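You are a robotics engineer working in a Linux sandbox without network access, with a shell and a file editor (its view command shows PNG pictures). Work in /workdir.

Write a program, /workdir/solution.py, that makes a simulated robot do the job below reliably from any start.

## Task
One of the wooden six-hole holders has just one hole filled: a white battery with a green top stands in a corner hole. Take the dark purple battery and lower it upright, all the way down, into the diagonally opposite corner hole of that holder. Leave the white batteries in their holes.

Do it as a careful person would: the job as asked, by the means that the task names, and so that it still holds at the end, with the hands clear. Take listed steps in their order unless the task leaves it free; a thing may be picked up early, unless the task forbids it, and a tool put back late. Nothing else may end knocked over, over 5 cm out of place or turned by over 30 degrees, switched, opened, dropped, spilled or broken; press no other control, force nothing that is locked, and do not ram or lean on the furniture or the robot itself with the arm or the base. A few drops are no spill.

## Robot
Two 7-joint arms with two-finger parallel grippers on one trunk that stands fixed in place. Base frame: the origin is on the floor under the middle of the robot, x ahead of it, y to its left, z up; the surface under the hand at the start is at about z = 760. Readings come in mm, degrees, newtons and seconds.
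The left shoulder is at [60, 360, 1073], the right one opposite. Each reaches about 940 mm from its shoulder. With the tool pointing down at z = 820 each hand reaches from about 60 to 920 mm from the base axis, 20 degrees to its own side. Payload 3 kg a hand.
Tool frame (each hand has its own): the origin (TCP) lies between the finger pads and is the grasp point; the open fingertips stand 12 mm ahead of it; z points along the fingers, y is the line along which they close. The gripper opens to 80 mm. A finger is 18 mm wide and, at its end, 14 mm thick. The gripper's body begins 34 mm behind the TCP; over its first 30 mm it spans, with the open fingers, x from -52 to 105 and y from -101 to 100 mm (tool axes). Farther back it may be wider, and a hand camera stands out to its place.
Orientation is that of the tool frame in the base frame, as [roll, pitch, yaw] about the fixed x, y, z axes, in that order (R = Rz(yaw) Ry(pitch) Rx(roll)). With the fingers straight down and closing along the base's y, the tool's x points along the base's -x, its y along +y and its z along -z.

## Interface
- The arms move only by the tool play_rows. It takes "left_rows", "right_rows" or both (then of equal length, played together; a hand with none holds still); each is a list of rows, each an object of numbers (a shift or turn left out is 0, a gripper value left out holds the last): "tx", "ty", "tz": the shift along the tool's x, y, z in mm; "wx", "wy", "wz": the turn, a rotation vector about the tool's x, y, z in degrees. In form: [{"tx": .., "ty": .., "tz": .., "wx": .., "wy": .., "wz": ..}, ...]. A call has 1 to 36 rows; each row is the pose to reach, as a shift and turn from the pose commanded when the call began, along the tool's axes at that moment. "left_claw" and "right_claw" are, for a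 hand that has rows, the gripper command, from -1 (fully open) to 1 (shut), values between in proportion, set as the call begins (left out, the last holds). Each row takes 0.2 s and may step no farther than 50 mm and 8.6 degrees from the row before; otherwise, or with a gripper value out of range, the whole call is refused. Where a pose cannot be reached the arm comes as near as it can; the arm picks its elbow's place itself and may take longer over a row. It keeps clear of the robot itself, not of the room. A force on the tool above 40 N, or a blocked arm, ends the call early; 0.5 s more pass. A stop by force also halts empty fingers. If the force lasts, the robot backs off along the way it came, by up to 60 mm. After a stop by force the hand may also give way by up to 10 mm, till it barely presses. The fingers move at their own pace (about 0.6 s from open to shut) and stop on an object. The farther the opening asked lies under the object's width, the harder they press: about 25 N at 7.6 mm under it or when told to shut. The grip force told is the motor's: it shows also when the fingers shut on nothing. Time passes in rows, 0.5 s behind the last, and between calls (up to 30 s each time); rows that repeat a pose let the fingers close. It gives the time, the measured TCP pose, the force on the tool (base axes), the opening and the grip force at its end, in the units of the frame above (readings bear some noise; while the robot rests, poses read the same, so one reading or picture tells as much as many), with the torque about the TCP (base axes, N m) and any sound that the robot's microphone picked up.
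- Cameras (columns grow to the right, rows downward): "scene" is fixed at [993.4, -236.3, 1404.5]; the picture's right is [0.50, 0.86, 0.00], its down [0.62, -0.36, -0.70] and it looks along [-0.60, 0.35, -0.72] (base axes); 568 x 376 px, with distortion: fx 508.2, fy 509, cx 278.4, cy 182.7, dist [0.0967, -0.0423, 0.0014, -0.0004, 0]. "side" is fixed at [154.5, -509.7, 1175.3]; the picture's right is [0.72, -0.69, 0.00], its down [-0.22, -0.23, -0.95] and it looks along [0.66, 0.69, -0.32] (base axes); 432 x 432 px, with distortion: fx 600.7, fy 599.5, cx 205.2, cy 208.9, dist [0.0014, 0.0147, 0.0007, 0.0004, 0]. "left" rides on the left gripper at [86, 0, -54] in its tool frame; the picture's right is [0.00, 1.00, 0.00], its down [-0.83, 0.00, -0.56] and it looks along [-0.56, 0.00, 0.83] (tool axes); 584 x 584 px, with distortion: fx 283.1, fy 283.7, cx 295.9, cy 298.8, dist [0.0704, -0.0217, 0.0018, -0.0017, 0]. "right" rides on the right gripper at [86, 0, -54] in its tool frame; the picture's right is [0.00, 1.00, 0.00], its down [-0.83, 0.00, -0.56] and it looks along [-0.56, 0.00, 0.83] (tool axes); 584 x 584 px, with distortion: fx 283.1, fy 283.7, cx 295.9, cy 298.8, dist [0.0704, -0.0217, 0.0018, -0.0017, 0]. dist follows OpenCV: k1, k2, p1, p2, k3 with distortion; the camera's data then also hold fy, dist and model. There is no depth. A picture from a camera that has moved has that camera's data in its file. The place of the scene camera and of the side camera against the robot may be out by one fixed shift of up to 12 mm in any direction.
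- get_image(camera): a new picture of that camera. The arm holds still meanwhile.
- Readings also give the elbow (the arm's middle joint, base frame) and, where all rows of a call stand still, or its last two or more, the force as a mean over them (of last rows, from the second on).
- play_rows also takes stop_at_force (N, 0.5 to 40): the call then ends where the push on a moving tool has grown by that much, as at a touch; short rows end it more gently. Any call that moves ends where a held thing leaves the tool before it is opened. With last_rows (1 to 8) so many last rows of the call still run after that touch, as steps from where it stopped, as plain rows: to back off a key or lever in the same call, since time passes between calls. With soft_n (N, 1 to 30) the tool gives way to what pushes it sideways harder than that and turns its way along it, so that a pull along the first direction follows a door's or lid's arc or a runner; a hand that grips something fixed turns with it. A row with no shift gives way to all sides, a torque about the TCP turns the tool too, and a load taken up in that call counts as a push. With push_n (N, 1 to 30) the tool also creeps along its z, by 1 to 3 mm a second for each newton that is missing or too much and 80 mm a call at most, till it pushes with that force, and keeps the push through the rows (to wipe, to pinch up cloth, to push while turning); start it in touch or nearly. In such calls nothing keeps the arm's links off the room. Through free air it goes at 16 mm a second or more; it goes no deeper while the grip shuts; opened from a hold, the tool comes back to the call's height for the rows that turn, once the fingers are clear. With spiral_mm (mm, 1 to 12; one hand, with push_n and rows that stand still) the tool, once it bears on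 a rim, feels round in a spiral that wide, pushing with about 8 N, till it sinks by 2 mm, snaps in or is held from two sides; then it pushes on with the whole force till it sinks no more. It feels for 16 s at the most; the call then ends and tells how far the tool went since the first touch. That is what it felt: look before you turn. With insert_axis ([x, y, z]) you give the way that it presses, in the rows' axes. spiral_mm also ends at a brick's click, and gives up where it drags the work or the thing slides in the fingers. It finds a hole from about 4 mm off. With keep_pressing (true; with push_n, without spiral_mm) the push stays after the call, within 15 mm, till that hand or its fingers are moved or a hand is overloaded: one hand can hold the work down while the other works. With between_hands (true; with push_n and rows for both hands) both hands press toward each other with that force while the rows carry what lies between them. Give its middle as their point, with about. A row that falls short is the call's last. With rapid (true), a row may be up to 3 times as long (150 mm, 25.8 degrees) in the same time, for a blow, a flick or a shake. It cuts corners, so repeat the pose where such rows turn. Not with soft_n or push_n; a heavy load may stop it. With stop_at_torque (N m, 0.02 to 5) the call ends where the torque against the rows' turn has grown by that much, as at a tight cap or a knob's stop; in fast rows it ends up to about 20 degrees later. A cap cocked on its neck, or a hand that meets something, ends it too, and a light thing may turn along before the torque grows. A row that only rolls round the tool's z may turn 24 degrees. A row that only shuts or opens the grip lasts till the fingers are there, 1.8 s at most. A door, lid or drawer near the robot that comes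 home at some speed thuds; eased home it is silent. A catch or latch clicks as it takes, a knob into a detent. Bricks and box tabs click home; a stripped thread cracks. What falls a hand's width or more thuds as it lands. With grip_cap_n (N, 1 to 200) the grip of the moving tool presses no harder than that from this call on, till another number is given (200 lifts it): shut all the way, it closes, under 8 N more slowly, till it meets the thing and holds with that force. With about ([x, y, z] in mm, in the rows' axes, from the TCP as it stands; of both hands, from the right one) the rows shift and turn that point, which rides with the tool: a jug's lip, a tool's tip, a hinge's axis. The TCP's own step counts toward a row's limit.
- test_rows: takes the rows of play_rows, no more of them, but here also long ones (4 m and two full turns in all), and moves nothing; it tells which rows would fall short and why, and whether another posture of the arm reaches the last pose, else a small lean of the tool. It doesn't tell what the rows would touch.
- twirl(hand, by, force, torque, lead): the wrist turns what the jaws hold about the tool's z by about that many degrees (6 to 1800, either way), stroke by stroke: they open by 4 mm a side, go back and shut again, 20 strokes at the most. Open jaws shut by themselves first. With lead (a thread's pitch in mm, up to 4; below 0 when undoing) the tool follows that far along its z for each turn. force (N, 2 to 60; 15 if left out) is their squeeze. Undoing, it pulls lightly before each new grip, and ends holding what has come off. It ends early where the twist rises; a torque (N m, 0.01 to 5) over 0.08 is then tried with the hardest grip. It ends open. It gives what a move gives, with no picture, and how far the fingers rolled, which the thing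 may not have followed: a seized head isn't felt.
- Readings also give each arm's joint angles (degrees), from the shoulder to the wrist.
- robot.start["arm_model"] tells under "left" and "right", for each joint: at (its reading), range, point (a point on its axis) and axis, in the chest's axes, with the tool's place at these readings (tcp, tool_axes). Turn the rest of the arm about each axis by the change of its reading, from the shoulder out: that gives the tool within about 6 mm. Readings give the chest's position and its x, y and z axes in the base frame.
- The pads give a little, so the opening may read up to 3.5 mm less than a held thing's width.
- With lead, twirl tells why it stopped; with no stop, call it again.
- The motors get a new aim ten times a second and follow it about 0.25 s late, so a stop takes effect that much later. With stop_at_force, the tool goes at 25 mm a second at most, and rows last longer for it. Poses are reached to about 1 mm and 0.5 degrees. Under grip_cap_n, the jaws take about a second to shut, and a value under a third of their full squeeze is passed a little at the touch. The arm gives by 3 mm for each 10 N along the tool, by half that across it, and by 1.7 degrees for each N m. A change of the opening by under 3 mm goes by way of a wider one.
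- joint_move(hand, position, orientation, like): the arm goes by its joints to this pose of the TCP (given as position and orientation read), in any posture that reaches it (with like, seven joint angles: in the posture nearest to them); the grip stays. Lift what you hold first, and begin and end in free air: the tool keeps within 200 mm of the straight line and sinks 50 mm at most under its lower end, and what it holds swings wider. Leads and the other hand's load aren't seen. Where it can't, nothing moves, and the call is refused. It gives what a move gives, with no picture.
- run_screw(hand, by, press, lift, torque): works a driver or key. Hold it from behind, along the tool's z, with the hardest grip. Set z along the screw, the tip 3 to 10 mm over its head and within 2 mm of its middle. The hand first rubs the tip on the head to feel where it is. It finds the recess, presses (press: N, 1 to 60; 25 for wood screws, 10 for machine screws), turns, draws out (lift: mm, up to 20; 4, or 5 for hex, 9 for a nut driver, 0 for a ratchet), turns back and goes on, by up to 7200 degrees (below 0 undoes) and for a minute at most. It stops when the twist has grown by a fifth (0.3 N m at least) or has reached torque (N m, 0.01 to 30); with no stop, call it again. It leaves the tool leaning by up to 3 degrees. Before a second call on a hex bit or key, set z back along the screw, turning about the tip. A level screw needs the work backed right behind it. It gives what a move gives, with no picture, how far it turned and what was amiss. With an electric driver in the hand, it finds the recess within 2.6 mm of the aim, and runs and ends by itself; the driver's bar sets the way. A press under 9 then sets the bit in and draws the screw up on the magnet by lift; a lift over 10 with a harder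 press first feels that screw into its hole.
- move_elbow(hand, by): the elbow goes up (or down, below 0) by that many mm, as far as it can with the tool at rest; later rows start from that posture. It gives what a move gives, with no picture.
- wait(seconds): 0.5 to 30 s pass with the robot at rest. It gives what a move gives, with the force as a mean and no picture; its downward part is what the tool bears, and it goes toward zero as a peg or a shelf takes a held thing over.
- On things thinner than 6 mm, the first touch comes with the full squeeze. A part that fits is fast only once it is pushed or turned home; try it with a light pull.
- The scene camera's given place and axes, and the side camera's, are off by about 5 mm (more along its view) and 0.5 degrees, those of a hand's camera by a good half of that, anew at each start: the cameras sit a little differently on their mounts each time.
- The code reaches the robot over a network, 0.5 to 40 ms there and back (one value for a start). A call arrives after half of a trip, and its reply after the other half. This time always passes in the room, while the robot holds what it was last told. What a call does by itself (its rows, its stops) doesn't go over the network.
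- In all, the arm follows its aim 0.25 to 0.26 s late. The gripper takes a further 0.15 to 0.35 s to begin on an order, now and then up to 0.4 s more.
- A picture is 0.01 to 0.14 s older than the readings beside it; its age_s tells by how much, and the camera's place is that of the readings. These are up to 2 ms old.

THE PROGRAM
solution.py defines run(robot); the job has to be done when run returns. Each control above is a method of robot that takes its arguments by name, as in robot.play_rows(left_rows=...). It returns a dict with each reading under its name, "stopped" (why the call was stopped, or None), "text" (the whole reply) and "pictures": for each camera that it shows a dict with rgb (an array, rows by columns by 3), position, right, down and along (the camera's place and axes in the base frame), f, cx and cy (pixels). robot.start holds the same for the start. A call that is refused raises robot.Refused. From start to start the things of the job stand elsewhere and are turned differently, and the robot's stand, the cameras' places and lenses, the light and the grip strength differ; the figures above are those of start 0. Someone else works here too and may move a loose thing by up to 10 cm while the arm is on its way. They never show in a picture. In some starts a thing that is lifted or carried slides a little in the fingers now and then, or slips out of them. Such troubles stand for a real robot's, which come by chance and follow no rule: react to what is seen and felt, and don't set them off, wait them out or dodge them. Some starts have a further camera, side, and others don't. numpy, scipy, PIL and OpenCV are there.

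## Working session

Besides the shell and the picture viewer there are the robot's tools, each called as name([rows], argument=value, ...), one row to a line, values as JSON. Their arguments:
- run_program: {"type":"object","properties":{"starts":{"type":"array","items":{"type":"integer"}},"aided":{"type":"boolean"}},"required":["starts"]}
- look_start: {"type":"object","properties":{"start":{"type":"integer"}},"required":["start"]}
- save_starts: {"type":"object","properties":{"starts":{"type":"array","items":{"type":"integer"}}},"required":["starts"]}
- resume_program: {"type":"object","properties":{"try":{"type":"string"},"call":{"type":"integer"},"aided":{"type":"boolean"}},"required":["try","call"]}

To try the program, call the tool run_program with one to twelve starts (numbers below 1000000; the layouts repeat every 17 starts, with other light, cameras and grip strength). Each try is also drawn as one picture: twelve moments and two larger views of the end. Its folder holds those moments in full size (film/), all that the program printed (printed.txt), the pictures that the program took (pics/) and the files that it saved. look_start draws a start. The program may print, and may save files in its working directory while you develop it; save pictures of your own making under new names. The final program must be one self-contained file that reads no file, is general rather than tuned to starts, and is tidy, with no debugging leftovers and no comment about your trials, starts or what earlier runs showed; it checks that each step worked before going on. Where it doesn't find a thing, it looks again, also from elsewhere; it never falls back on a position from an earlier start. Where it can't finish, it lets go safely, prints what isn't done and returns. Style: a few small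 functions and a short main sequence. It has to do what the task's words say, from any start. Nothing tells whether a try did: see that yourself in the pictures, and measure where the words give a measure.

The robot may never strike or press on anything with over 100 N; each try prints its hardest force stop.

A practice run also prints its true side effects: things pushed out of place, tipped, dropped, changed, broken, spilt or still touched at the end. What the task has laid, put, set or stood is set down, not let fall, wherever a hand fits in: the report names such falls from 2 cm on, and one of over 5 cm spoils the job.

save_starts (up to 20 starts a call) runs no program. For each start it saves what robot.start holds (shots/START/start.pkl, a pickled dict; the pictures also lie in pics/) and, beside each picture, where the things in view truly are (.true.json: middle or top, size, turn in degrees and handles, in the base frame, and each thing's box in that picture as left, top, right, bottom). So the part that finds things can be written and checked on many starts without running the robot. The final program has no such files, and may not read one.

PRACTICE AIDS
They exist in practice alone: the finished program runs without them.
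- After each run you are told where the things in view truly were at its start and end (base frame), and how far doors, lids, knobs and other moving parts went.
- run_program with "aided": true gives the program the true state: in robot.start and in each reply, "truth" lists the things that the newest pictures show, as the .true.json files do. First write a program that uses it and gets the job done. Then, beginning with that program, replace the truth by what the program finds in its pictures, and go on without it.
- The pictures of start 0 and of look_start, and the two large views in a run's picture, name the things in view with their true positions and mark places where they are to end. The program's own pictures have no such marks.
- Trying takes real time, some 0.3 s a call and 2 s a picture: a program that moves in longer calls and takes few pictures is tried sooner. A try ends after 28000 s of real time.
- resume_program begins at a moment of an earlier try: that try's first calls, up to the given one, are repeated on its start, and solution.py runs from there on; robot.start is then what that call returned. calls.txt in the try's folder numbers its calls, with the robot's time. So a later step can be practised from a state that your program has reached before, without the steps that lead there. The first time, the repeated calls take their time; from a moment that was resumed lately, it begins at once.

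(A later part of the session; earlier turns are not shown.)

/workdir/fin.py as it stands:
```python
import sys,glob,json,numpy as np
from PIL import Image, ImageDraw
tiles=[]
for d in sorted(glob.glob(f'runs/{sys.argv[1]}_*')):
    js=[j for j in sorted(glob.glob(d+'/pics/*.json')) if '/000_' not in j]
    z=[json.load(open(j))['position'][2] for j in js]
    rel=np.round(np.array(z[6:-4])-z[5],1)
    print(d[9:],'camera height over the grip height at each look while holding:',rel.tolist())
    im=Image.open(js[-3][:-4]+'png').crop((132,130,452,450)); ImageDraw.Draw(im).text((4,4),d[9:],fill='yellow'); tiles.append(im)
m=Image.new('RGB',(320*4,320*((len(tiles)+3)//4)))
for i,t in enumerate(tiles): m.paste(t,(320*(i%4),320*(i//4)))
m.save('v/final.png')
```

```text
truly, at the start (base frame, mm): alkaline battery middle [688.0, 37.0, 816.0], turned -90.0 degrees; wooden battery holder front right hole top [672.0, 25.0, 763.0], turned -90.0 degrees; tester button middle [511.0, 345.0, 781.0], slid to -0.0 (shut 0.0, open 2.0); tester first spring contact middle [501.0, 385.0, 787.0], slid to -0.0 (shut 0.0, open 4.0); battery tester middle [515.0, 365.0, 777.0], turned -90.0 degrees; first label left end middle [567.0, 248.0, 760.0], turned to -0.0 degrees (shut -150.0, open 150.0); paper label middle [567.0, 226.0, 760.0], turned -90.0 degrees; first label right end middle [567.0, 203.0, 760.0], turned to -0.0 degrees (shut -150.0, open 150.0); second label left end middle [524.0, 132.0, 760.0], turned to -0.0 degrees (shut -150.0, open 150.0); torch head middle [490.0, -250.0, 821.0], turned -90.0 degrees; paper label middle [524.0, 110.0, 760.0], turned -90.0 degrees; zinc carbon battery middle [495.0, 458.0, 770.0], turned 90.0 degrees; second label right end middle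 [524.0, 87.0, 760.0], turned to -0.0 degrees (shut -150.0, open 150.0); charger start button middle [594.0, 455.0, 787.0], slid to -0.0 (shut 0.0, open 2.0); small wooden box middle [495.0, 480.0, 776.0], turned -90.0 degrees; zinc carbon battery middle [495.0, 480.0, 770.0], turned -90.0 degrees
truly, at the end (base frame, mm): alkaline battery middle [671.0, 25.0, 788.0], turned -90.0 degrees; wooden battery holder front right hole top [671.0, 25.0, 763.0], turned -90.0 degrees; torch head middle [490.0, -250.0, 821.0], turned -90.0 degrees; rechargeable battery middle [490.0, -360.0, 788.0], turned 80.0 degrees; rechargeable battery middle [490.0, -330.0, 788.0], turned 10.0 degrees; rechargeable battery middle [490.0, -390.0, 788.0], turned 150.0 degrees; tester first spring contact middle [501.0, 385.0, 787.0], slid to -0.0 (shut 0.0, open 4.0); tester button middle [511.0, 345.0, 781.0], slid to -0.0 (shut 0.0, open 2.0); rechargeables rack middle [505.0, -360.0, 775.0], turned -90.0 degrees; battery tester middle [515.0, 365.0, 777.0], turned -90.0 degrees; torch button middle [478.0, -250.0, 786.0], slid to -0.0 (shut 0.0, open 2.0); pocket torch middle [490.0, -250.0, 785.0], turned -90.0 degrees; zinc carbon battery middle [495.0, 458.0, 770.0], turned 90.0 degrees; charger start button middle [594.0, 455.0, 787.0], slid to -0.0 (shut 0.0, open 2.0); small wooden box middle [495.0, 480.0, 776.0], turned -90.0 degrees; zinc carbon battery middle [495.0, 480.0, 770.0], turned -90.0 degrees
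truly, parts that move: tester button slides from 0 (shut) to 2 (open) mm: -0 at the start, -0 to -0 on the way, -0 at the end; tester first spring contact slides from 0 (shut) to 4 (open) mm: -0 at the start, -0 to -0 on the way, -0 at the end; first label left end turns from -150 (shut) to 150 (open) degrees: -0 at the start, -0 to -0 on the way, -0 at the end; first label right end turns from -150 (shut) to 150 (open) degrees: -0 at the start, -0 to -0 on the way, -0 at the end; second label left end turns from -150 (shut) to 150 (open) degrees: -0 at the start, -0 to -0 on the way, -0 at the end; second label right end turns from -150 (shut) to 150 (open) degrees: -0 at the start, -0 to -0 on the way, -0 at the end; charger start button slides from 0 (shut) to 2 (open) mm: -0 at the start, -0 to -0 on the way, -0 at the end; third label left end turns from -150 (shut) to 150 (open) degrees: -0 at the start, -0 to -0 on the way, -0 at the end
Done: the purple battery is seated in the corner opposite the green-topped one.

start 9102: the program ran to its end; ended at 75 s after 44 calls; force stops 0; side effects: none; picture: runs/021_start9102/film.png
truly, at the start (base frame, mm): alkaline battery middle [834.0, -63.0, 816.0], turned -90.0 degrees; wooden battery holder front right hole top [818.0, -75.0, 763.0], turned -90.0 degrees; torch head middle [540.0, -350.0, 821.0], turned -90.0 degrees; torch button middle [528.0, -350.0, 786.0], slid to -0.0 (shut 0.0, open 2.0); pocket torch middle [540.0, -350.0, 785.0], turned -90.0 degrees; rechargeable battery middle [540.0, -430.0, 788.0], turned 10.0 degrees; fourth label right end middle [577.0, -251.0, 760.0], turned to -0.0 degrees (shut -150.0, open 150.0); paper label middle [577.0, -228.0, 760.0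], turned -90.0 degrees; rechargeable battery middle [540.0, -460.0, 788.0], turned 80.0 degrees; fourth label left end middle [577.0, -206.0, 760.0], turned to -0.0 degrees (shut -150.0, open 150.0); tester button middle [561.0, 245.0, 781.0], slid to -0.0 (shut 0.0, open 2.0); tester first spring contact middle [551.0, 285.0, 787.0], slid to -0.0 (shut 0.0, open 4.0); rechargeables rack middle [555.0, -460.0, 775.0], turned -90.0 degrees; battery tester middle [565.0, 265.0, 777.0], turned -90.0 degrees; rechargeable battery middle [540.0, -490.0, 788.0], turned 150.0 degrees; third label right end middle [574.0, -133.0, 760.0], turned to -0.0 degrees (shut -150.0, open 150.0)
truly, at the end (base frame, mm): alkaline battery middle [818.0, -75.0, 788.0], turned -90.0 degrees; wooden battery holder front right hole top [818.0, -75.0, 763.0], turned -90.0 degrees; torch head middle [540.0, -350.0, 821.0], turned -90.0 degrees; recycling tub lid middle [560.0, 510.0, 841.0], turned -90.0 degrees; torch button middle [528.0, -350.0, 786.0], slid to -0.0 (shut 0.0, open 2.0); pocket torch middle [540.0, -350.0, 785.0], turned -90.0 degrees; rechargeable battery middle [540.0, -430.0, 788.0], turned 10.0 degrees; tester first spring contact middle [551.0, 285.0, 787.0], slid to -0.0 (shut 0.0, open 4.0); small wooden box middle [545.0, 380.0, 776.0], turned -90.0 degrees; zinc carbon battery middle [545.0, 358.0, 770.0], turned 90.0 degrees; rechargeable battery middle [540.0, -460.0, 788.0], turned 80.0 degrees; zinc carbon battery middle [545.0, 380.0, 770.0], turned -90.0 degrees; zinc carbon battery middle [545.0, 402.0, 770.0], turned -90.0 degrees; rechargeable battery middle [540.0, -490.0, 788.0], turned 150.0 degrees; tester button middle [561.0, 245.0, 781.0],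 slid to -0.0 (shut 0.0, open 2.0); rechargeables rack middle [555.0, -460.0, 775.0], turned -90.0 degrees
truly, parts that move: torch button slides from 0 (shut) to 2 (open) mm: -0 at the start, -0 to -0 on the way, -0 at the end; fourth label right end turns from -150 (shut) to 150 (open) degrees: -0 at the start, -0 to -0 on the way, -0 at the end; fourth label left end turns from -150 (shut) to 150 (open) degrees: -0 at the start, -0 to -0 on the way, -0 at the end; tester button slides from 0 (shut) to 2 (open) mm: -0 at the start, -0 to -0 on the way, -0 at the end; tester first spring contact slides from 0 (shut) to 4 (open) mm: -0 at the start, -0 to -0 on the way, -0 at the end; third label right end turns from -150 (shut) to 150 (open) degrees: -0 at the start, -0 to -0 on the way, -0 at the end; third label left end turns from -150 (shut) to 150 (open) degrees: -0 at the start, -0 to -0 on the way, -0 at the end; second label right end turns from -150 (shut) to 150 (open) degrees: -0 at the start, -0 to -0 on the way, -0 at the end
Done: the purple battery is seated in the corner opposite the green-topped one.

start 9203: the program ran to its end; ended at 74 s after 49 calls; force stops 0; side effects: none; picture: runs/021_start9203/film.png
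truly, at the start (base frame, mm): alkaline battery middle [821.0, -63.0, 816.0], turned -90.0 degrees; wooden battery holder front right hole top [805.0, -75.0, 763.0], turned -90.0 degrees; tester button middle [511.0, 245.0, 781.0], slid to -0.0 (shut 0.0, open 2.0); tester first spring contact middle [501.0, 285.0, 787.0], slid to -0.0 (shut 0.0, open 4.0); torch head middle [490.0, -350.0, 821.0], turned -90.0 degrees; battery tester middle [515.0, 265.0, 777.0], turned -90.0 degrees; charger fourth spring contact middle [628.0, 355.0, 793.0], slid to -0.0 (shut 0.0, open 4.0); charger start button middle [594.0, 355.0, 787.0], slid to -0.0 (shut 0.0, open 2.0); first label left end middle [567.0, 148.0, 760.0], turned to -0.0 degrees (shut -150.0, open 150.0); charger third spring contact middle [628.0, 385.0, 793.0], slid to -0.0 (shut 0.0, open 4.0); paper label middle [567.0, 126.0, 760.0], turned -90.0 degrees; first label right end middle [567.0, 103.0, 760.0], turned to -0.0 degrees (shut -150.0, open 150.0); zinc carbon battery middle [495.0, 358.0, 770.0], turned 90.0 degrees; pocket torch middle [490.0, -350.0, 785.0], turned -90.0 degrees; charger second spring contact middle [628.0, 415.0, 793.0], slid to -0.0 (shut 0.0, open 4.0); small wooden box middle [495.0, 380.0, 776.0], turned -90.0 degrees
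truly, at the end (base frame, mm): alkaline battery middle [806.0, -75.0, 788.0], turned -93.0 degrees; wooden battery holder front right hole top [805.0, -75.0, 763.0], turned -90.0 degrees; torch head middle [490.0, -350.0, 821.0], turned -90.0 degrees; recycling tub lid middle [510.0, 510.0, 841.0], turned -90.0 degrees; torch button middle [478.0, -350.0, 786.0], slid to -0.0 (shut 0.0, open 2.0); pocket torch middle [490.0, -350.0, 785.0], turned -90.0 degrees; rechargeable battery middle [490.0, -430.0, 788.0], turned 10.0 degrees; tester first spring contact middle [501.0, 285.0, 787.0], slid to -0.0 (shut 0.0, open 4.0); small wooden box middle [495.0, 380.0, 776.0], turned -90.0 degrees; zinc carbon battery middle [495.0, 358.0, 770.0], turned 90.0 degrees; zinc carbon battery middle [495.0, 380.0, 770.0], turned -90.0 degrees; rechargeable battery middle [490.0, -460.0, 788.0], turned 80.0 degrees; zinc carbon battery middle [495.0, 402.0, 770.0], turned -90.0 degrees; charger start button middle [594.0, 355.0, 787.0], slid to -0.0 (shut 0.0, open 2.0); rechargeable battery middle [490.0, -490.0, 788.0], turned 150.0 degrees; tester button middle [511.0, 245.0, 781.0], slid to -0.0 (shut 0.0, open 2.0)
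truly, parts that move: tester button slides from 0 (shut) to 2 (open) mm: -0 at the start, -0 to -0 on the way, -0 at the end; tester first spring contact slides from 0 (shut) to 4 (open) mm: -0 at the start, -0 to -0 on the way, -0 at the end; charger fourth spring contact slides from 0 (shut) to 4 (open) mm: -0 at the start, -0 to -0 on the way, -0 at the end; charger start button slides from 0 (shut) to 2 (open) mm: -0 at the start, -0 to -0 on the way, -0 at the end; first label left end turns from -150 (shut) to 150 (open) degrees: -0 at the start, -0 to -0 on the way, -0 at the end; charger third spring contact slides from 0 (shut) to 4 (open) mm: -0 at the start, -0 to -0 on the way, -0 at the end; first label right end turns from -150 (shut) to 150 (open) degrees: -0 at the start, -0 to -0 on the way, -0 at the end; charger second spring contact slides from 0 (shut) to 4 (open) mm: -0 at the start, -0 to -0 on the way, -0 at the end
Done: the purple battery is seated in the corner opposite the green-topped one.

start 9304: the program ran to its end; ended at 101 s after 76 calls; force stops 0; side effects: none; picture: runs/021_start9304/film.png
truly, at the start (base frame, mm): alkaline battery middle [728.0, 206.0, 816.0], turned -90.0 degrees; wooden battery holder front right hole top [712.0, 194.0, 763.0], turned -90.0 degrees; recycling tub lid middle [510.0, 610.0, 841.0], turned -90.0 degrees; tester first spring contact middle [501.0, 385.0, 787.0], slid to -0.0 (shut 0.0, open 4.0); zinc carbon battery middle [495.0, 458.0, 770.0], turned 90.0 degrees; small wooden box middle [495.0, 480.0, 776.0], turned -90.0 degrees; zinc carbon battery middle [495.0, 480.0, 770.0], turned -90.0 degrees; charger start button middle [594.0, 455.0, 787.0],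 slid to -0.0 (shut 0.0, open 2.0); zinc carbon battery middle [495.0, 502.0, 770.0], turned -90.0 degrees; charger fourth spring contact middle [628.0, 455.0, 793.0], slid to -0.0 (shut 0.0, open 4.0); charger third spring contact middle [628.0, 485.0, 793.0], slid to -0.0 (shut 0.0, open 4.0); tester button middle [511.0, 345.0, 781.0], slid to -0.0 (shut 0.0, open 2.0); battery tester middle [515.0, 365.0, 777.0], turned -90.0 degrees; charger second spring contact middle [628.0, 515.0, 793.0], slid to -0.0 (shut 0.0, open 4.0); battery recycling tub middle [510.0, 610.0, 801.0], turned -90.0 degrees; charger first spring contact middle [628.0, 545.0, 793.0], slid to -0.0 (shut 0.0, open 4.0)
truly, at the end (base frame, mm): alkaline battery middle [713.0, 195.0, 788.0], turned -90.0 degrees; wooden battery holder front right hole top [713.0, 194.0, 763.0], turned -89.0 degrees; torch head middle [490.0, -250.0, 821.0], turned -90.0 degrees; rechargeable battery middle [490.0, -360.0, 788.0], turned 80.0 degrees; tester first spring contact middle [501.0, 385.0, 787.0], slid to -0.0 (shut 0.0, open 4.0); rechargeable battery middle [490.0, -330.0, 788.0], turned 10.0 degrees; rechargeable battery middle [490.0, -390.0, 788.0], turned 150.0 degrees; tester button middle [511.0, 345.0, 781.0], slid to -0.0 (shut 0.0, open 2.0); rechargeables rack middle [505.0, -360.0, 775.0], turned -90.0 degrees; battery tester middle [515.0, 365.0, 777.0], turned -90.0 degrees; torch button middle [478.0, -250.0, 786.0], slid to -0.0 (shut 0.0, open 2.0); pocket torch middle [490.0, -250.0, 785.0], turned -90.0 degrees; zinc carbon battery middle [495.0, 458.0, 770.0], turned 90.0 degrees; charger start button middle [594.0, 455.0, 787.0], slid to -0.0 (shut 0.0, open 2.0); small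 wooden box middle [495.0, 480.0, 776.0], turned -90.0 degrees; zinc carbon battery middle [495.0, 480.0, 770.0], turned -90.0 degrees
truly, parts that move: tester first spring contact slides from 0 (shut) to 4 (open) mm: -0 at the start, -0 to -0 on the way, -0 at the end; charger start button slides from 0 (shut) to 2 (open) mm: -0 at the start, -0 to -0 on the way, -0 at the end; charger fourth spring contact slides from 0 (shut) to 4 (open) mm: -0 at the start, -0 to -0 on the way, -0 at the end; charger third spring contact slides from 0 (shut) to 4 (open) mm: -0 at the start, -0 to -0 on the way, -0 at the end; tester button slides from 0 (shut) to 2 (open) mm: -0 at the start, -0 to -0 on the way, -0 at the end; charger second spring contact slides from 0 (shut) to 4 (open) mm: -0 at the start, -0 to -0 on the way, -0 at the end; charger first spring contact slides from 0 (shut) to 4 (open) mm: -0 at the start, -0 to -0 on the way, -0 at the end; first label right end turns from -150 (shut) to 150 (open) degrees: -0 at the start, -0 to -0 on the way, -0 at the end
Done: the purple battery is seated in the corner opposite the green-topped one.

start 9405: the program ran to its end; ended at 64 s after 41 calls; force stops 0; side effects: none; picture: runs/021_start9405/film.png
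truly, at the start (base frame, mm): alkaline battery middle [689.0, 37.0, 816.0], turned -90.0 degrees; wooden battery holder front right hole top [673.0, 25.0, 763.0], turned -90.0 degrees; tester button middle [511.0, 345.0, 781.0], slid to -0.0 (shut 0.0, open 2.0); tester first spring contact middle [501.0, 385.0, 787.0], slid to -0.0 (shut 0.0, open 4.0); battery tester middle [515.0, 365.0, 777.0], turned -90.0 degrees; first label left end middle [567.0, 248.0, 760.0], turned to -0.0 degrees (shut -150.0, open 150.0); torch head middle [490.0, -250.0, 821.0], turned -90.0 degrees; paper label middle [567.0, 226.0, 760.0], turned -90.0 degrees; first label right end middle [567.0, 203.0, 760.0], turned to -0.0 degrees (shut -150.0, open 150.0); second label left end middle [524.0, 132.0, 760.0], turned to -0.0 degrees (shut -150.0, open 150.0); paper label middle [524.0, 110.0, 760.0], turned -90.0 degrees; zinc carbon battery middle [495.0, 458.0, 770.0], turned 90.0 degrees; pocket torch middle [490.0, -250.0, 785.0], turned -90.0 degrees; rechargeable battery middle [490.0, -330.0, 788.0], turned 10.0 degrees; second label right end middle [524.0, 87.0, 760.0], turned to -0.0 degrees (shut -150.0, open 150.0); small wooden box middle [495.0, 480.0, 776.0], turned -90.0 degrees
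truly, at the end (base frame, mm): alkaline battery middle [673.0, 24.0, 788.0], turned -90.0 degrees; wooden battery holder front right hole top [673.0, 25.0, 763.0], turned -90.0 degrees; torch head middle [490.0, -250.0, 821.0], turned -90.0 degrees; rechargeable battery middle [490.0, -360.0, 788.0], turned 80.0 degrees; rechargeable battery middle [490.0, -330.0, 788.0], turned 10.0 degrees; rechargeable battery middle [490.0, -390.0, 788.0], turned 150.0 degrees; tester first spring contact middle [501.0, 385.0, 787.0], slid to -0.0 (shut 0.0, open 4.0); tester button middle [511.0, 345.0, 781.0], slid to -0.0 (shut 0.0, open 2.0); rechargeables rack middle [505.0, -360.0, 775.0], turned -90.0 degrees; battery tester middle [515.0, 365.0, 777.0], turned -90.0 degrees; torch button middle [478.0, -250.0, 786.0], slid to -0.0 (shut 0.0, open 2.0); pocket torch middle [490.0, -250.0, 785.0], turned -90.0 degrees; charger start button middle [594.0, 455.0, 787.0], slid to -0.0 (shut 0.0, open 2.0); small wooden box middle [495.0, 480.0, 776.0], turned -90.0 degrees; zinc carbon battery middle [495.0, 480.0, 770.0], turned -90.0 degrees; zinc carbon battery middle [495.0, 502.0, 770.0], turned -90.0 degrees
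truly, parts that move: tester button slides from 0 (shut) to 2 (open) mm: -0 at the start, -0 to -0 on the way, -0 at the end; tester first spring contact slides from 0 (shut) to 4 (open) mm: -0 at the start, -0 to -0 on the way, -0 at the end; first label left end turns from -150 (shut) to 150 (open) degrees: -0 at the start, -0 to -0 on the way, -0 at the end; first label right end turns from -150 (shut) to 150 (open) degrees: -0 at the start, -0 to -0 on the way, -0 at the end; second label left end turns from -150 (shut) to 150 (open) degrees: -0 at the start, -0 to -0 on the way, -0 at the end; second label right end turns from -150 (shut) to 150 (open) degrees: -0 at the start, -0 to -0 on the way, -0 at the end; third label left end turns from -150 (shut) to 150 (open) degrees: -0 at the start, -0 to -0 on the way, -0 at the end; third label right end turns from -150 (shut) to 150 (open) degrees: -0 at the start, -0 to -0 on the way, -0 at the end
Done: the purple battery is seated in the corner opposite the green-topped one.

start 9506: the program ran to its end; ended at 62 s after 37 calls; force stops 0; side effects: none; picture: runs/021_start9506/film.png
truly, at the start (base frame, mm): alkaline battery middle [728.0, -58.0, 816.0], turned -90.0 degrees; wooden battery holder front right hole top [712.0, -70.0, 763.0], turned -90.0 degrees; torch head middle [490.0, -300.0, 821.0], turned -90.0 degrees; first label right end middle [567.0, 154.0, 760.0], turned to -0.0 degrees (shut -150.0, open 150.0); paper label middle [567.0, 176.0, 760.0], turned -90.0 degrees; first label left end middle [567.0, 198.0, 760.0], turned to -0.0 degrees (shut -150.0, open 150.0); torch button middle [478.0, -300.0, 786.0], slid to -0.0 (shut 0.0, open 2.0); pocket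 torch middle [490.0, -300.0, 785.0], turned -90.0 degrees; second label left end middle [524.0, 82.0, 760.0], turned to -0.0 degrees (shut -150.0, open 150.0); tester button middle [511.0, 295.0, 781.0], slid to -0.0 (shut 0.0, open 2.0); rechargeable battery middle [490.0, -380.0, 788.0], turned 10.0 degrees; paper label middle [524.0, 60.0, 760.0], turned -90.0 degrees; second label right end middle [524.0, 38.0, 760.0], turned to -0.0 degrees (shut -150.0, open 150.0); fourth label right end middle [527.0, -201.0, 760.0], turned to -0.0 degrees (shut -150.0, open 150.0); rechargeable battery middle [490.0, -410.0, 788.0], turned 80.0 degrees; battery tester middle [515.0, 315.0, 777.0], turned -90.0 degrees
truly, at the end (base frame, mm): alkaline battery middle [712.0, -69.0, 788.0], turned -90.0 degrees; wooden battery holder front right hole top [711.0, -69.0, 763.0], turned -90.0 degrees; torch head middle [490.0, -300.0, 821.0], turned -90.0 degrees; rechargeable battery middle [490.0, -380.0, 788.0], turned 10.0 degrees; tester first spring contact middle [501.0, 335.0, 787.0], slid to -0.0 (shut 0.0, open 4.0); rechargeable battery middle [490.0, -410.0, 788.0], turned 80.0 degrees; torch button middle [478.0, -300.0, 786.0], slid to -0.0 (shut 0.0, open 2.0); rechargeable battery middle [490.0, -440.0, 788.0], turned 150.0 degrees; pocket torch middle [490.0, -300.0, 785.0], turned -90.0 degrees; tester button middle [511.0, 295.0, 781.0], slid to -0.0 (shut 0.0, open 2.0); rechargeables rack middle [505.0, -410.0, 775.0], turned -90.0 degrees; battery tester middle [515.0, 315.0, 777.0], turned -90.0 degrees; zinc carbon battery middle [495.0, 408.0, 770.0], turned 90.0 degrees; small wooden box middle [495.0, 430.0, 776.0], turned -90.0 degrees; recycling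 tub lid middle [510.0, 560.0, 841.0], turned -90.0 degrees; zinc carbon battery middle [495.0, 430.0, 770.0], turned -90.0 degrees
truly, parts that move: first label right end turns from -150 (shut) to 150 (open) degrees: -0 at the start, -0 to -0 on the way, -0 at the end; first label left end turns from -150 (shut) to 150 (open) degrees: -0 at the start, -0 to -0 on the way, -0 at the end; torch button slides from 0 (shut) to 2 (open) mm: -0 at the start, -0 to -0 on the way, -0 at the end; second label left end turns from -150 (shut) to 150 (open) degrees: -0 at the start, -0 to -0 on the way, -0 at the end; tester button slides from 0 (shut) to 2 (open) mm: -0 at the start, -0 to -0 on the way, -0 at the end; second label right end turns from -150 (shut) to 150 (open) degrees: -0 at the start, -0 to -0 on the way, -0 at the end; fourth label right end turns from -150 (shut) to 150 (open) degrees: -0 at the start, -0 to -0 on the way, -0 at the end; tester first spring contact slides from 0 (shut) to 4 (open) mm: -0 at the start, -0 to -0 on the way, -0 at the end
Done: the purple battery is seated in the corner opposite the green-topped one.

start 9607: the program ran to its end; ended at 90 s after 65 calls; force stops 0; side effects: none; picture: runs/021_start9607/film.png
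truly, at the start (base frame, mm): alkaline battery middle [713.0, 94.0, 816.0], turned -91.0 degrees; wooden battery holder front right hole top [712.0, 80.0, 763.0], turned -90.0 degrees; torch head middle [490.0, -300.0, 821.0], turned -90.0 degrees; torch button middle [478.0, -300.0, 786.0], slid to -0.0 (shut 0.0, open 2.0); tester first spring contact middle [501.0, 335.0, 787.0], slid to -0.0 (shut 0.0, open 4.0); fourth label right end middle [527.0, -201.0, 760.0], turned to -0.0 degrees (shut -150.0, open 150.0); paper label middle [527.0, -178.0, 760.0], turned -90.0 degrees; fourth label left end middle [527.0, -156.0, 760.0], turned to -0.0 degrees (shut -150.0, open 150.0); pocket torch middle [490.0, -300.0, 785.0], turned -90.0 degrees; tester button middle [511.0, 295.0, 781.0], slid to -0.0 (shut 0.0, open 2.0); battery tester middle [515.0, 315.0, 777.0], turned -90.0 degrees; third label right end middle [524.0, -83.0, 760.0], turned to -0.0 degrees (shut -150.0, open 150.0); zinc carbon battery middle [495.0, 408.0, 770.0], turned 90.0 degrees; paper label middle [524.0, -60.0, 760.0], turned -90.0 degrees; small wooden box middle [495.0, 430.0, 776.0], turned -90.0 degrees; zinc carbon battery middle [495.0, 430.0, 770.0], turned -90.0 degrees
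truly, at the end (base frame, mm): alkaline battery middle [711.0, 79.0, 788.0], turned -92.0 degrees; wooden battery holder front right hole top [711.0, 79.0, 763.0], turned -90.0 degrees; torch head middle [490.0, -300.0, 821.0], turned -90.0 degrees; rechargeable battery middle [490.0, -380.0, 788.0], turned 10.0 degrees; rechargeable battery middle [490.0, -410.0, 788.0], turned 80.0 degrees; torch button middle [478.0, -300.0, 786.0], slid to -0.0 (shut 0.0, open 2.0); rechargeable battery middle [490.0, -440.0, 788.0], turned 150.0 degrees; tester button middle [511.0, 295.0, 781.0], slid to -0.0 (shut 0.0, open 2.0); pocket torch middle [490.0, -300.0, 785.0], turned -90.0 degrees; battery tester middle [515.0, 315.0, 777.0], turned -90.0 degrees; rechargeables rack middle [505.0, -410.0, 775.0], turned -90.0 degrees; small wooden box middle [495.0, 430.0, 776.0], turned -90.0 degrees; zinc carbon battery middle [495.0, 430.0, 770.0], turned -90.0 degrees; recycling tub lid middle [510.0, 560.0, 841.0], turned -90.0 degrees; charger start button middle [594.0, 405.0, 787.0], slid to -0.0 (shut 0.0, open 2.0); zinc carbon battery middle [495.0, 452.0, 770.0], turned -90.0 degrees
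truly, parts that move: torch button slides from 0 (shut) to 2 (open) mm: -0 at the start, -0 to -0 on the way, -0 at the end; tester first spring contact slides from 0 (shut) to 4 (open) mm: -0 at the start, -0 to -0 on the way, -0 at the end; fourth label right end turns from -150 (shut) to 150 (open) degrees: -0 at the start, -0 to -0 on the way, -0 at the end; fourth label left end turns from -150 (shut) to 150 (open) degrees: -0 at the start, -0 to -0 on the way, -0 at the end; tester button slides from 0 (shut) to 2 (open) mm: -0 at the start, -0 to -0 on the way, -0 at the end; third label right end turns from -150 (shut) to 150 (open) degrees: -0 at the start, -0 to -0 on the way, -0 at the end; charger start button slides from 0 (shut) to 2 (open) mm: -0 at the start, -0 to -0 on the way, -0 at the end; first label right end turns from -150 (shut) to 150 (open) degrees: -0 at the start, -0 to -0 on the way, -0 at the end
Done: the purple battery is seated in the corner opposite the green-topped one.

start 9708: the program ran to its end; ended at 66 s after 39 calls; force stops 0; side effects: none; picture: runs/021_start9708/film.png
truly, at the start (base frame, mm): alkaline battery middle [840.0, -13.0, 816.0], turned -90.0 degrees; wooden battery holder front right hole top [824.0, -25.0, 763.0], turned -90.0 degrees; torch head middle [490.0, -300.0, 821.0], turned -90.0 degrees; torch button middle [478.0, -300.0, 786.0], slid to -0.0 (shut 0.0, open 2.0); pocket torch middle [490.0, -300.0, 785.0], turned -90.0 degrees; rechargeable battery middle [490.0, -380.0, 788.0], turned 10.0 degrees; rechargeable battery middle [490.0, -410.0, 788.0], turned 80.0 degrees; rechargeable battery middle [490.0, -440.0, 788.0], turned 150.0 degrees; rechargeables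 rack middle [505.0, -410.0, 775.0], turned -90.0 degrees; motor rig first spring contact middle [654.0, -392.0, 775.0], slid to -0.0 (shut 0.0, open 4.0); first label left end middle [567.0, 198.0, 760.0], turned to -0.0 degrees (shut -150.0, open 150.0); paper label middle [567.0, 176.0, 760.0], turned -90.0 degrees; first label right end middle [567.0, 154.0, 760.0], turned to -0.0 degrees (shut -150.0, open 150.0); fourth label right end middle [527.0, -201.0, 760.0], turned to -0.0 degrees (shut -150.0, open 150.0); paper label middle [527.0, -178.0, 760.0], turned -90.0 degrees; tester button middle [511.0, 295.0, 781.0], slid to -0.0 (shut 0.0, open 2.0)
truly, at the end (base frame, mm): alkaline battery middle [825.0, -25.0, 788.0], turned -90.0 degrees; wooden battery holder front right hole top [824.0, -25.0, 763.0], turned -90.0 degrees; torch head middle [490.0, -300.0, 821.0], turned -90.0 degrees; rechargeable battery middle [490.0, -380.0, 788.0], turned 10.0 degrees; rechargeable battery middle [490.0, -410.0, 788.0], turned 80.0 degrees; torch button middle [478.0, -300.0, 786.0], slid to -0.0 (shut 0.0, open 2.0); rechargeable battery middle [490.0, -440.0, 788.0], turned 150.0 degrees; tester button middle [511.0, 295.0, 781.0], slid to -0.0 (shut 0.0, open 2.0); pocket torch middle [490.0, -300.0, 785.0], turned -90.0 degrees; rechargeables rack middle [505.0, -410.0, 775.0], turned -90.0 degrees; battery tester middle [515.0, 315.0, 777.0], turned -90.0 degrees; zinc carbon battery middle [495.0, 408.0, 770.0], turned 90.0 degrees; small wooden box middle [495.0, 430.0, 776.0], turned -90.0 degrees; recycling tub lid middle [510.0, 560.0, 841.0], turned -90.0 degrees; zinc carbon battery middle [495.0, 430.0, 770.0], turned -90.0 degrees; charger start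 button middle [594.0, 405.0, 787.0], slid to -0.0 (shut 0.0, open 2.0)
truly, parts that move: torch button slides from 0 (shut) to 2 (open) mm: -0 at the start, -0 to -0 on the way, -0 at the end; motor rig first spring contact slides from 0 (shut) to 4 (open) mm: -0 at the start, -0 to -0 on the way, -0 at the end; first label left end turns from -150 (shut) to 150 (open) degrees: -0 at the start, -0 to -0 on the way, -0 at the end; first label right end turns from -150 (shut) to 150 (open) degrees: -0 at the start, -0 to -0 on the way, -0 at the end; fourth label right end turns from -150 (shut) to 150 (open) degrees: -0 at the start, -0 to -0 on the way, -0 at the end; tester button slides from 0 (shut) to 2 (open) mm: -0 at the start, -0 to -0 on the way, -0 at the end; charger start button slides from 0 (shut) to 2 (open) mm: -0 at the start, -0 to -0 on the way, -0 at the end; charger fourth spring contact slides from 0 (shut) to 4 (open) mm: -0 at the start, -0 to -0 on the way, -0 at the end
Done: the purple battery is seated in the corner opposite the green-topped one.

start 9809: the program ran to its end; ended at 78 s after 53 calls; force stops 0; side effects: none; picture: runs/021_start9809/film.png
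truly, at the start (base frame, mm): alkaline battery middle [696.0, -13.0, 816.0], turned -90.0 degrees; wooden battery holder front right hole top [680.0, -25.0, 763.0], turned -90.0 degrees; paper label middle [567.0, 176.0, 760.0], turned -90.0 degrees; first label left end middle [567.0, 198.0, 760.0], turned to -0.0 degrees (shut -150.0, open 150.0); first label right end middle [567.0, 153.0, 760.0], turned to -0.0 degrees (shut -150.0, open 150.0); torch head middle [490.0, -300.0, 821.0], turned -90.0 degrees; tester button middle [511.0, 295.0, 781.0], slid to -0.0 (shut 0.0, open 2.0); second label left end middle [524.0, 82.0, 760.0], turned to -0.0 degrees (shut -150.0, open 150.0); paper label middle [524.0, 60.0, 760.0], turned -90.0 degrees; battery tester middle [515.0, 315.0, 777.0], turned -90.0 degrees; tester first spring contact middle [501.0, 335.0, 787.0], slid to -0.0 (shut 0.0, open 4.0); second label right end middle [524.0, 37.0, 760.0], turned to -0.0 degrees (shut -150.0, open 150.0); pocket torch middle [490.0, -300.0, 785.0], turned -90.0 degrees; rechargeable battery middle [490.0, -380.0, 788.0], turned 10.0 degrees; rechargeable battery middle [710.0, 35.0, 788.0], turned -90.0 degrees; motor rig first spring contact middle [654.0, -392.0, 775.0], slid to -0.0 (shut 0.0, open 4.0)
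truly, at the end (base frame, mm): alkaline battery middle [679.0, -25.0, 788.0], turned -90.0 degrees; wooden battery holder front right hole top [679.0, -26.0, 763.0], turned -90.0 degrees; torch head middle [490.0, -300.0, 821.0], turned -90.0 degrees; rechargeable battery middle [490.0, -380.0, 788.0], turned 10.0 degrees; tester first spring contact middle [501.0, 335.0, 787.0], slid to -0.0 (shut 0.0, open 4.0); rechargeable battery middle [490.0, -410.0, 788.0], turned 80.0 degrees; torch button middle [478.0, -300.0, 786.0], slid to -0.0 (shut 0.0, open 2.0); rechargeable battery middle [490.0, -440.0, 788.0], turned 150.0 degrees; pocket torch middle [490.0, -300.0, 785.0], turned -90.0 degrees; tester button middle [511.0, 295.0, 781.0], slid to -0.0 (shut 0.0, open 2.0); rechargeables rack middle [505.0, -410.0, 775.0], turned -90.0 degrees; battery tester middle [515.0, 315.0, 777.0], turned -90.0 degrees; small wooden box middle [495.0, 430.0, 776.0], turned -90.0 degrees; recycling tub lid middle [510.0, 560.0, 841.0], turned -90.0 degrees; zinc carbon battery middle [495.0, 430.0, 770.0], turned -90.0 degrees; charger start button middle [594.0, 405.0, 787.0], slid to -0.0 (shut 0.0, open 2.0)
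truly, parts that move: first label left end turns from -150 (shut) to 150 (open) degrees: -0 at the start, -0 to -0 on the way, -0 at the end; first label right end turns from -150 (shut) to 150 (open) degrees: -0 at the start, -0 to -0 on the way, -0 at the end; tester button slides from 0 (shut) to 2 (open) mm: -0 at the start, -0 to -0 on the way, -0 at the end; second label left end turns from -150 (shut) to 150 (open) degrees: -0 at the start, -0 to -0 on the way, -0 at the end; tester first spring contact slides from 0 (shut) to 4 (open) mm: -0 at the start, -0 to -0 on the way, -0 at the end; second label right end turns from -150 (shut) to 150 (open) degrees: -0 at the start, -0 to -0 on the way, -0 at the end; motor rig first spring contact slides from 0 (shut) to 4 (open) mm: -0 at the start, -0 to -0 on the way, -0 at the end; charger start button slides from 0 (shut) to 2 (open) mm: -0 at the start, -0 to -0 on the way, -0 at the end
Done: the purple battery is seated in the corner opposite the green-topped one.
```

```bash
cd /workdir && ls runs/021_start9304 runs/021_start9304/pics | head -60; cat runs/021_start9304/calls.txt | cut -c1-150 | head -90
```

```text
runs/021_start9304:
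calls.txt
film
film.png
pics
printed.txt
solution.py

runs/021_start9304/pics:
000_left.json
000_left.png
000_right.json
000_right.png
000_scene.json
000_scene.png
000_side.json
000_side.png
004_left.json
004_left.png
006_left.json
006_left.png
009_left.json
009_left.png
011_left.json
011_left.png
016_left.json
016_left.png
018_left.json
018_left.png
021_left.json
021_left.png
023_left.json
023_left.png
025_left.json
025_left.png
028_left.json
028_left.png
030_left.json
030_left.png
032_left.json
032_left.png
035_left.json
035_left.png
037_left.json
037_left.png
039_left.json
039_left.png
042_left.json
042_left.png
044_left.json
044_left.png
046_left.json
046_left.png
049_left.json
049_left.png
051_left.json
051_left.png
053_left.json
053_left.png
056_left.json
1 4.5 s play_rows
2 7.5 s play_rows
3 7.5 s get_image
4 11.0 s play_rows
5 11.1 s get_image
6 13.8 s play_rows
7 13.8 s get_image
8 17.0 s play_rows
9 17.0 s get_image
10 20.5 s play_rows
11 21.6 s play_rows
12 22.8 s play_rows
13 22.8 s get_image
14 25.0 s play_rows
15 25.0 s get_image
16 27.3 s play_rows
17 27.4 s get_image
18 28.5 s play_rows
19 28.5 s get_image
20 31.0 s play_rows
21 31.0 s get_image
22 32.7 s play_rows
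23 32.8 s get_image
24 35.5 s play_rows
25 35.6 s get_image
26 37.5 s play_rows
27 37.5 s get_image
28 39.2 s play_rows
29 39.2 s get_image
30 41.0 s play_rows
31 41.0 s get_image
32 42.8 s play_rows
33 42.9 s get_image
34 44.6 s play_rows
35 44.6 s get_image
36 47.5 s play_rows
37 47.5 s get_image
38 49.3 s play_rows
39 49.3 s get_image
40 51.2 s play_rows
41 51.2 s get_image
42 52.8 s play_rows
43 52.8 s get_image
44 54.6 s play_rows
45 54.6 s get_image
46 56.5 s play_rows
47 56.5 s get_image
48 59.4 s play_rows
49 59.5 s get_image
50 61.5 s play_rows
51 61.5 s get_image
52 63.3 s play_rows
53 63.3 s get_image
54 65.1 s play_rows
55 65.1 s get_image
56 67.0 s play_rows
57 67.0 s get_image
58 68.8 s play_rows
59 68.8 s get_image
60 70.5 s play_rows
61 76.9 s play_rows
62 76.9 s get_image
63 79.3 s play_rows
64 81.8 s play_rows
65 84.3 s play_rows
66 85.3 s play_rows
67 86.4 s play_rows
68 86.4 s get_image
69 89.4 s play_rows
70 89.5 s get_image
71 92.1 s play_rows
72 92.2 s get_image
73 95.7 s play_rows
74 95.7 s get_image
75 97.9 s play_rows
76 100.6 s play_rows
```

View /workdir/runs/021_start8004/film.png

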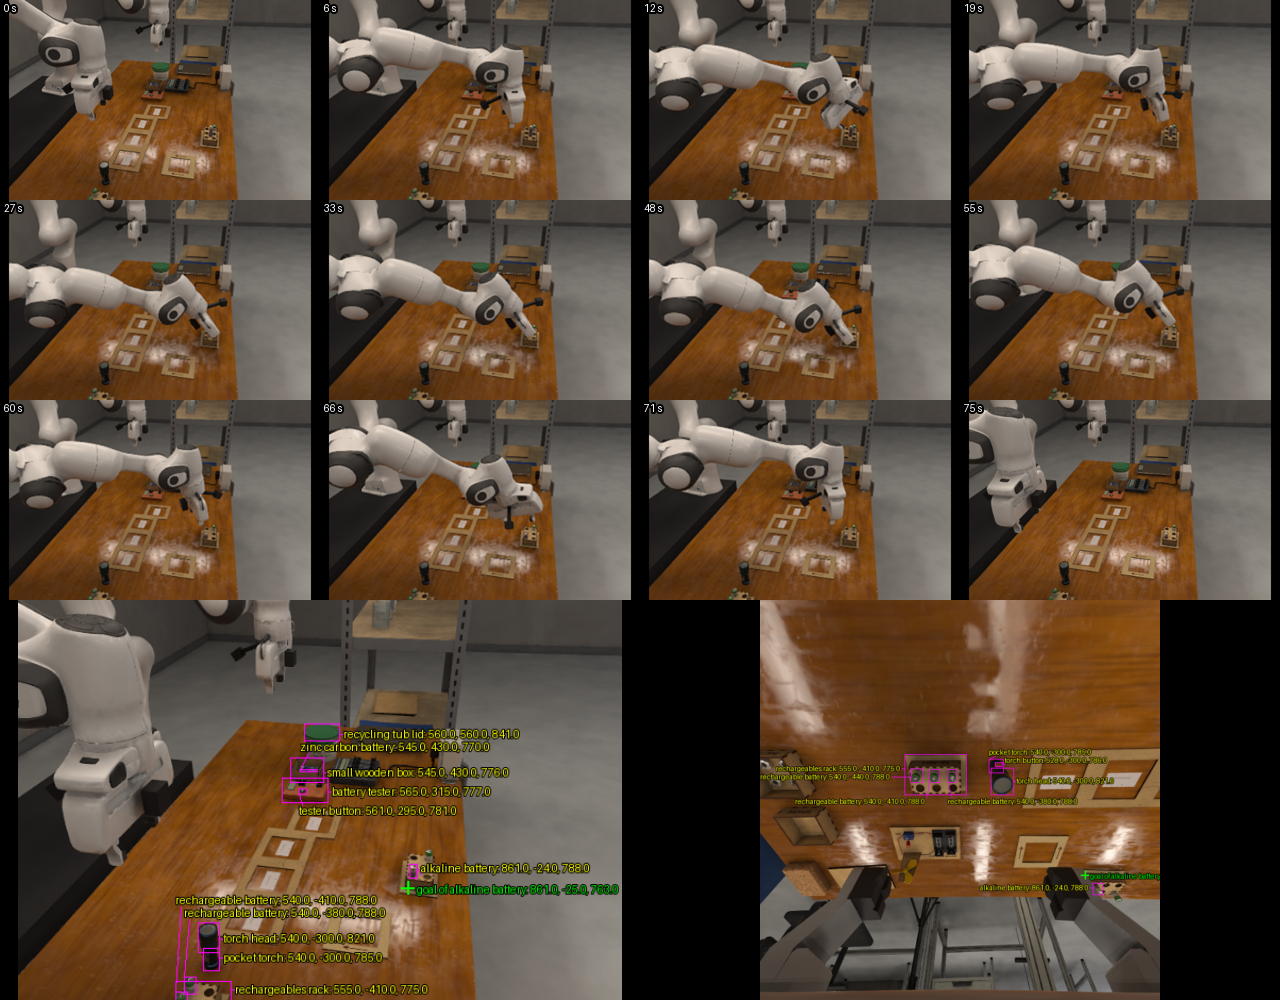

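```bash
cd /workdir && sed -i 's/z\[6:-4\]/z[7:-4]/' fin.py && python fin.py 021
```

```text
start18017 camera height over the grip height at each look while holding: [4.1, 5.4, -28.7]
start8004 camera height over the grip height at each look while holding: [5.6, 7.2, 8.1, 1.8, 6.3, 6.3, -25.2]
start8021 camera height over the grip height at each look while holding: [6.3, 6.2, 4.0, 6.0, -27.5]
start9001 camera height over the grip height at each look while holding: [5.2, 5.5, 5.2, 6.3, -0.2, 5.6, 6.5, 6.5, 5.2, 6.4, 0.4, 4.9, -27.6]
start9102 camera height over the grip height at each look while holding: [5.5, 5.5, -27.2, 54.7, 55.4, 20.0, 41.6]
start9203 camera height over the grip height at each look while holding: [5.2, 6.0, 8.0, 7.9, 2.9, 8.2, 9.1, 8.6, -24.6]
start9304 camera height over the grip height at each look while holding: [4.7, 6.3, 4.6, -0.3, 4.9, 5.9, 5.8, 5.7, 4.2, -0.6, 6.1, 5.4, 6.3, 6.1, 5.9, -0.2, 4.9, 5.1, 6.0, 4.2, 4.2, -28.1]
start9405 camera height over the grip height at each look while holding: [5.5, 5.4, 5.1, 4.9, -27.7]
start9506 camera height over the grip height at each look while holding: [4.9, 5.6, -27.3]
start9607 camera height over the grip height at each look while holding: [4.2, 4.7, -0.9, 4.5, 5.3, -0.3, 4.3, 5.0, 5.0, 3.9, -1.0, 4.7, -0.7, 4.7, 4.5, -28.5]
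start9708 camera height over the grip height at each look while holding: [5.5, 7.3, 7.0, -26.4]
start9809 camera height over the grip height at each look while holding: [5.6, 5.6, 5.0, 4.9, -0.3, 4.7, 4.5, 5.7, 4.3, 5.7, -27.8]
```

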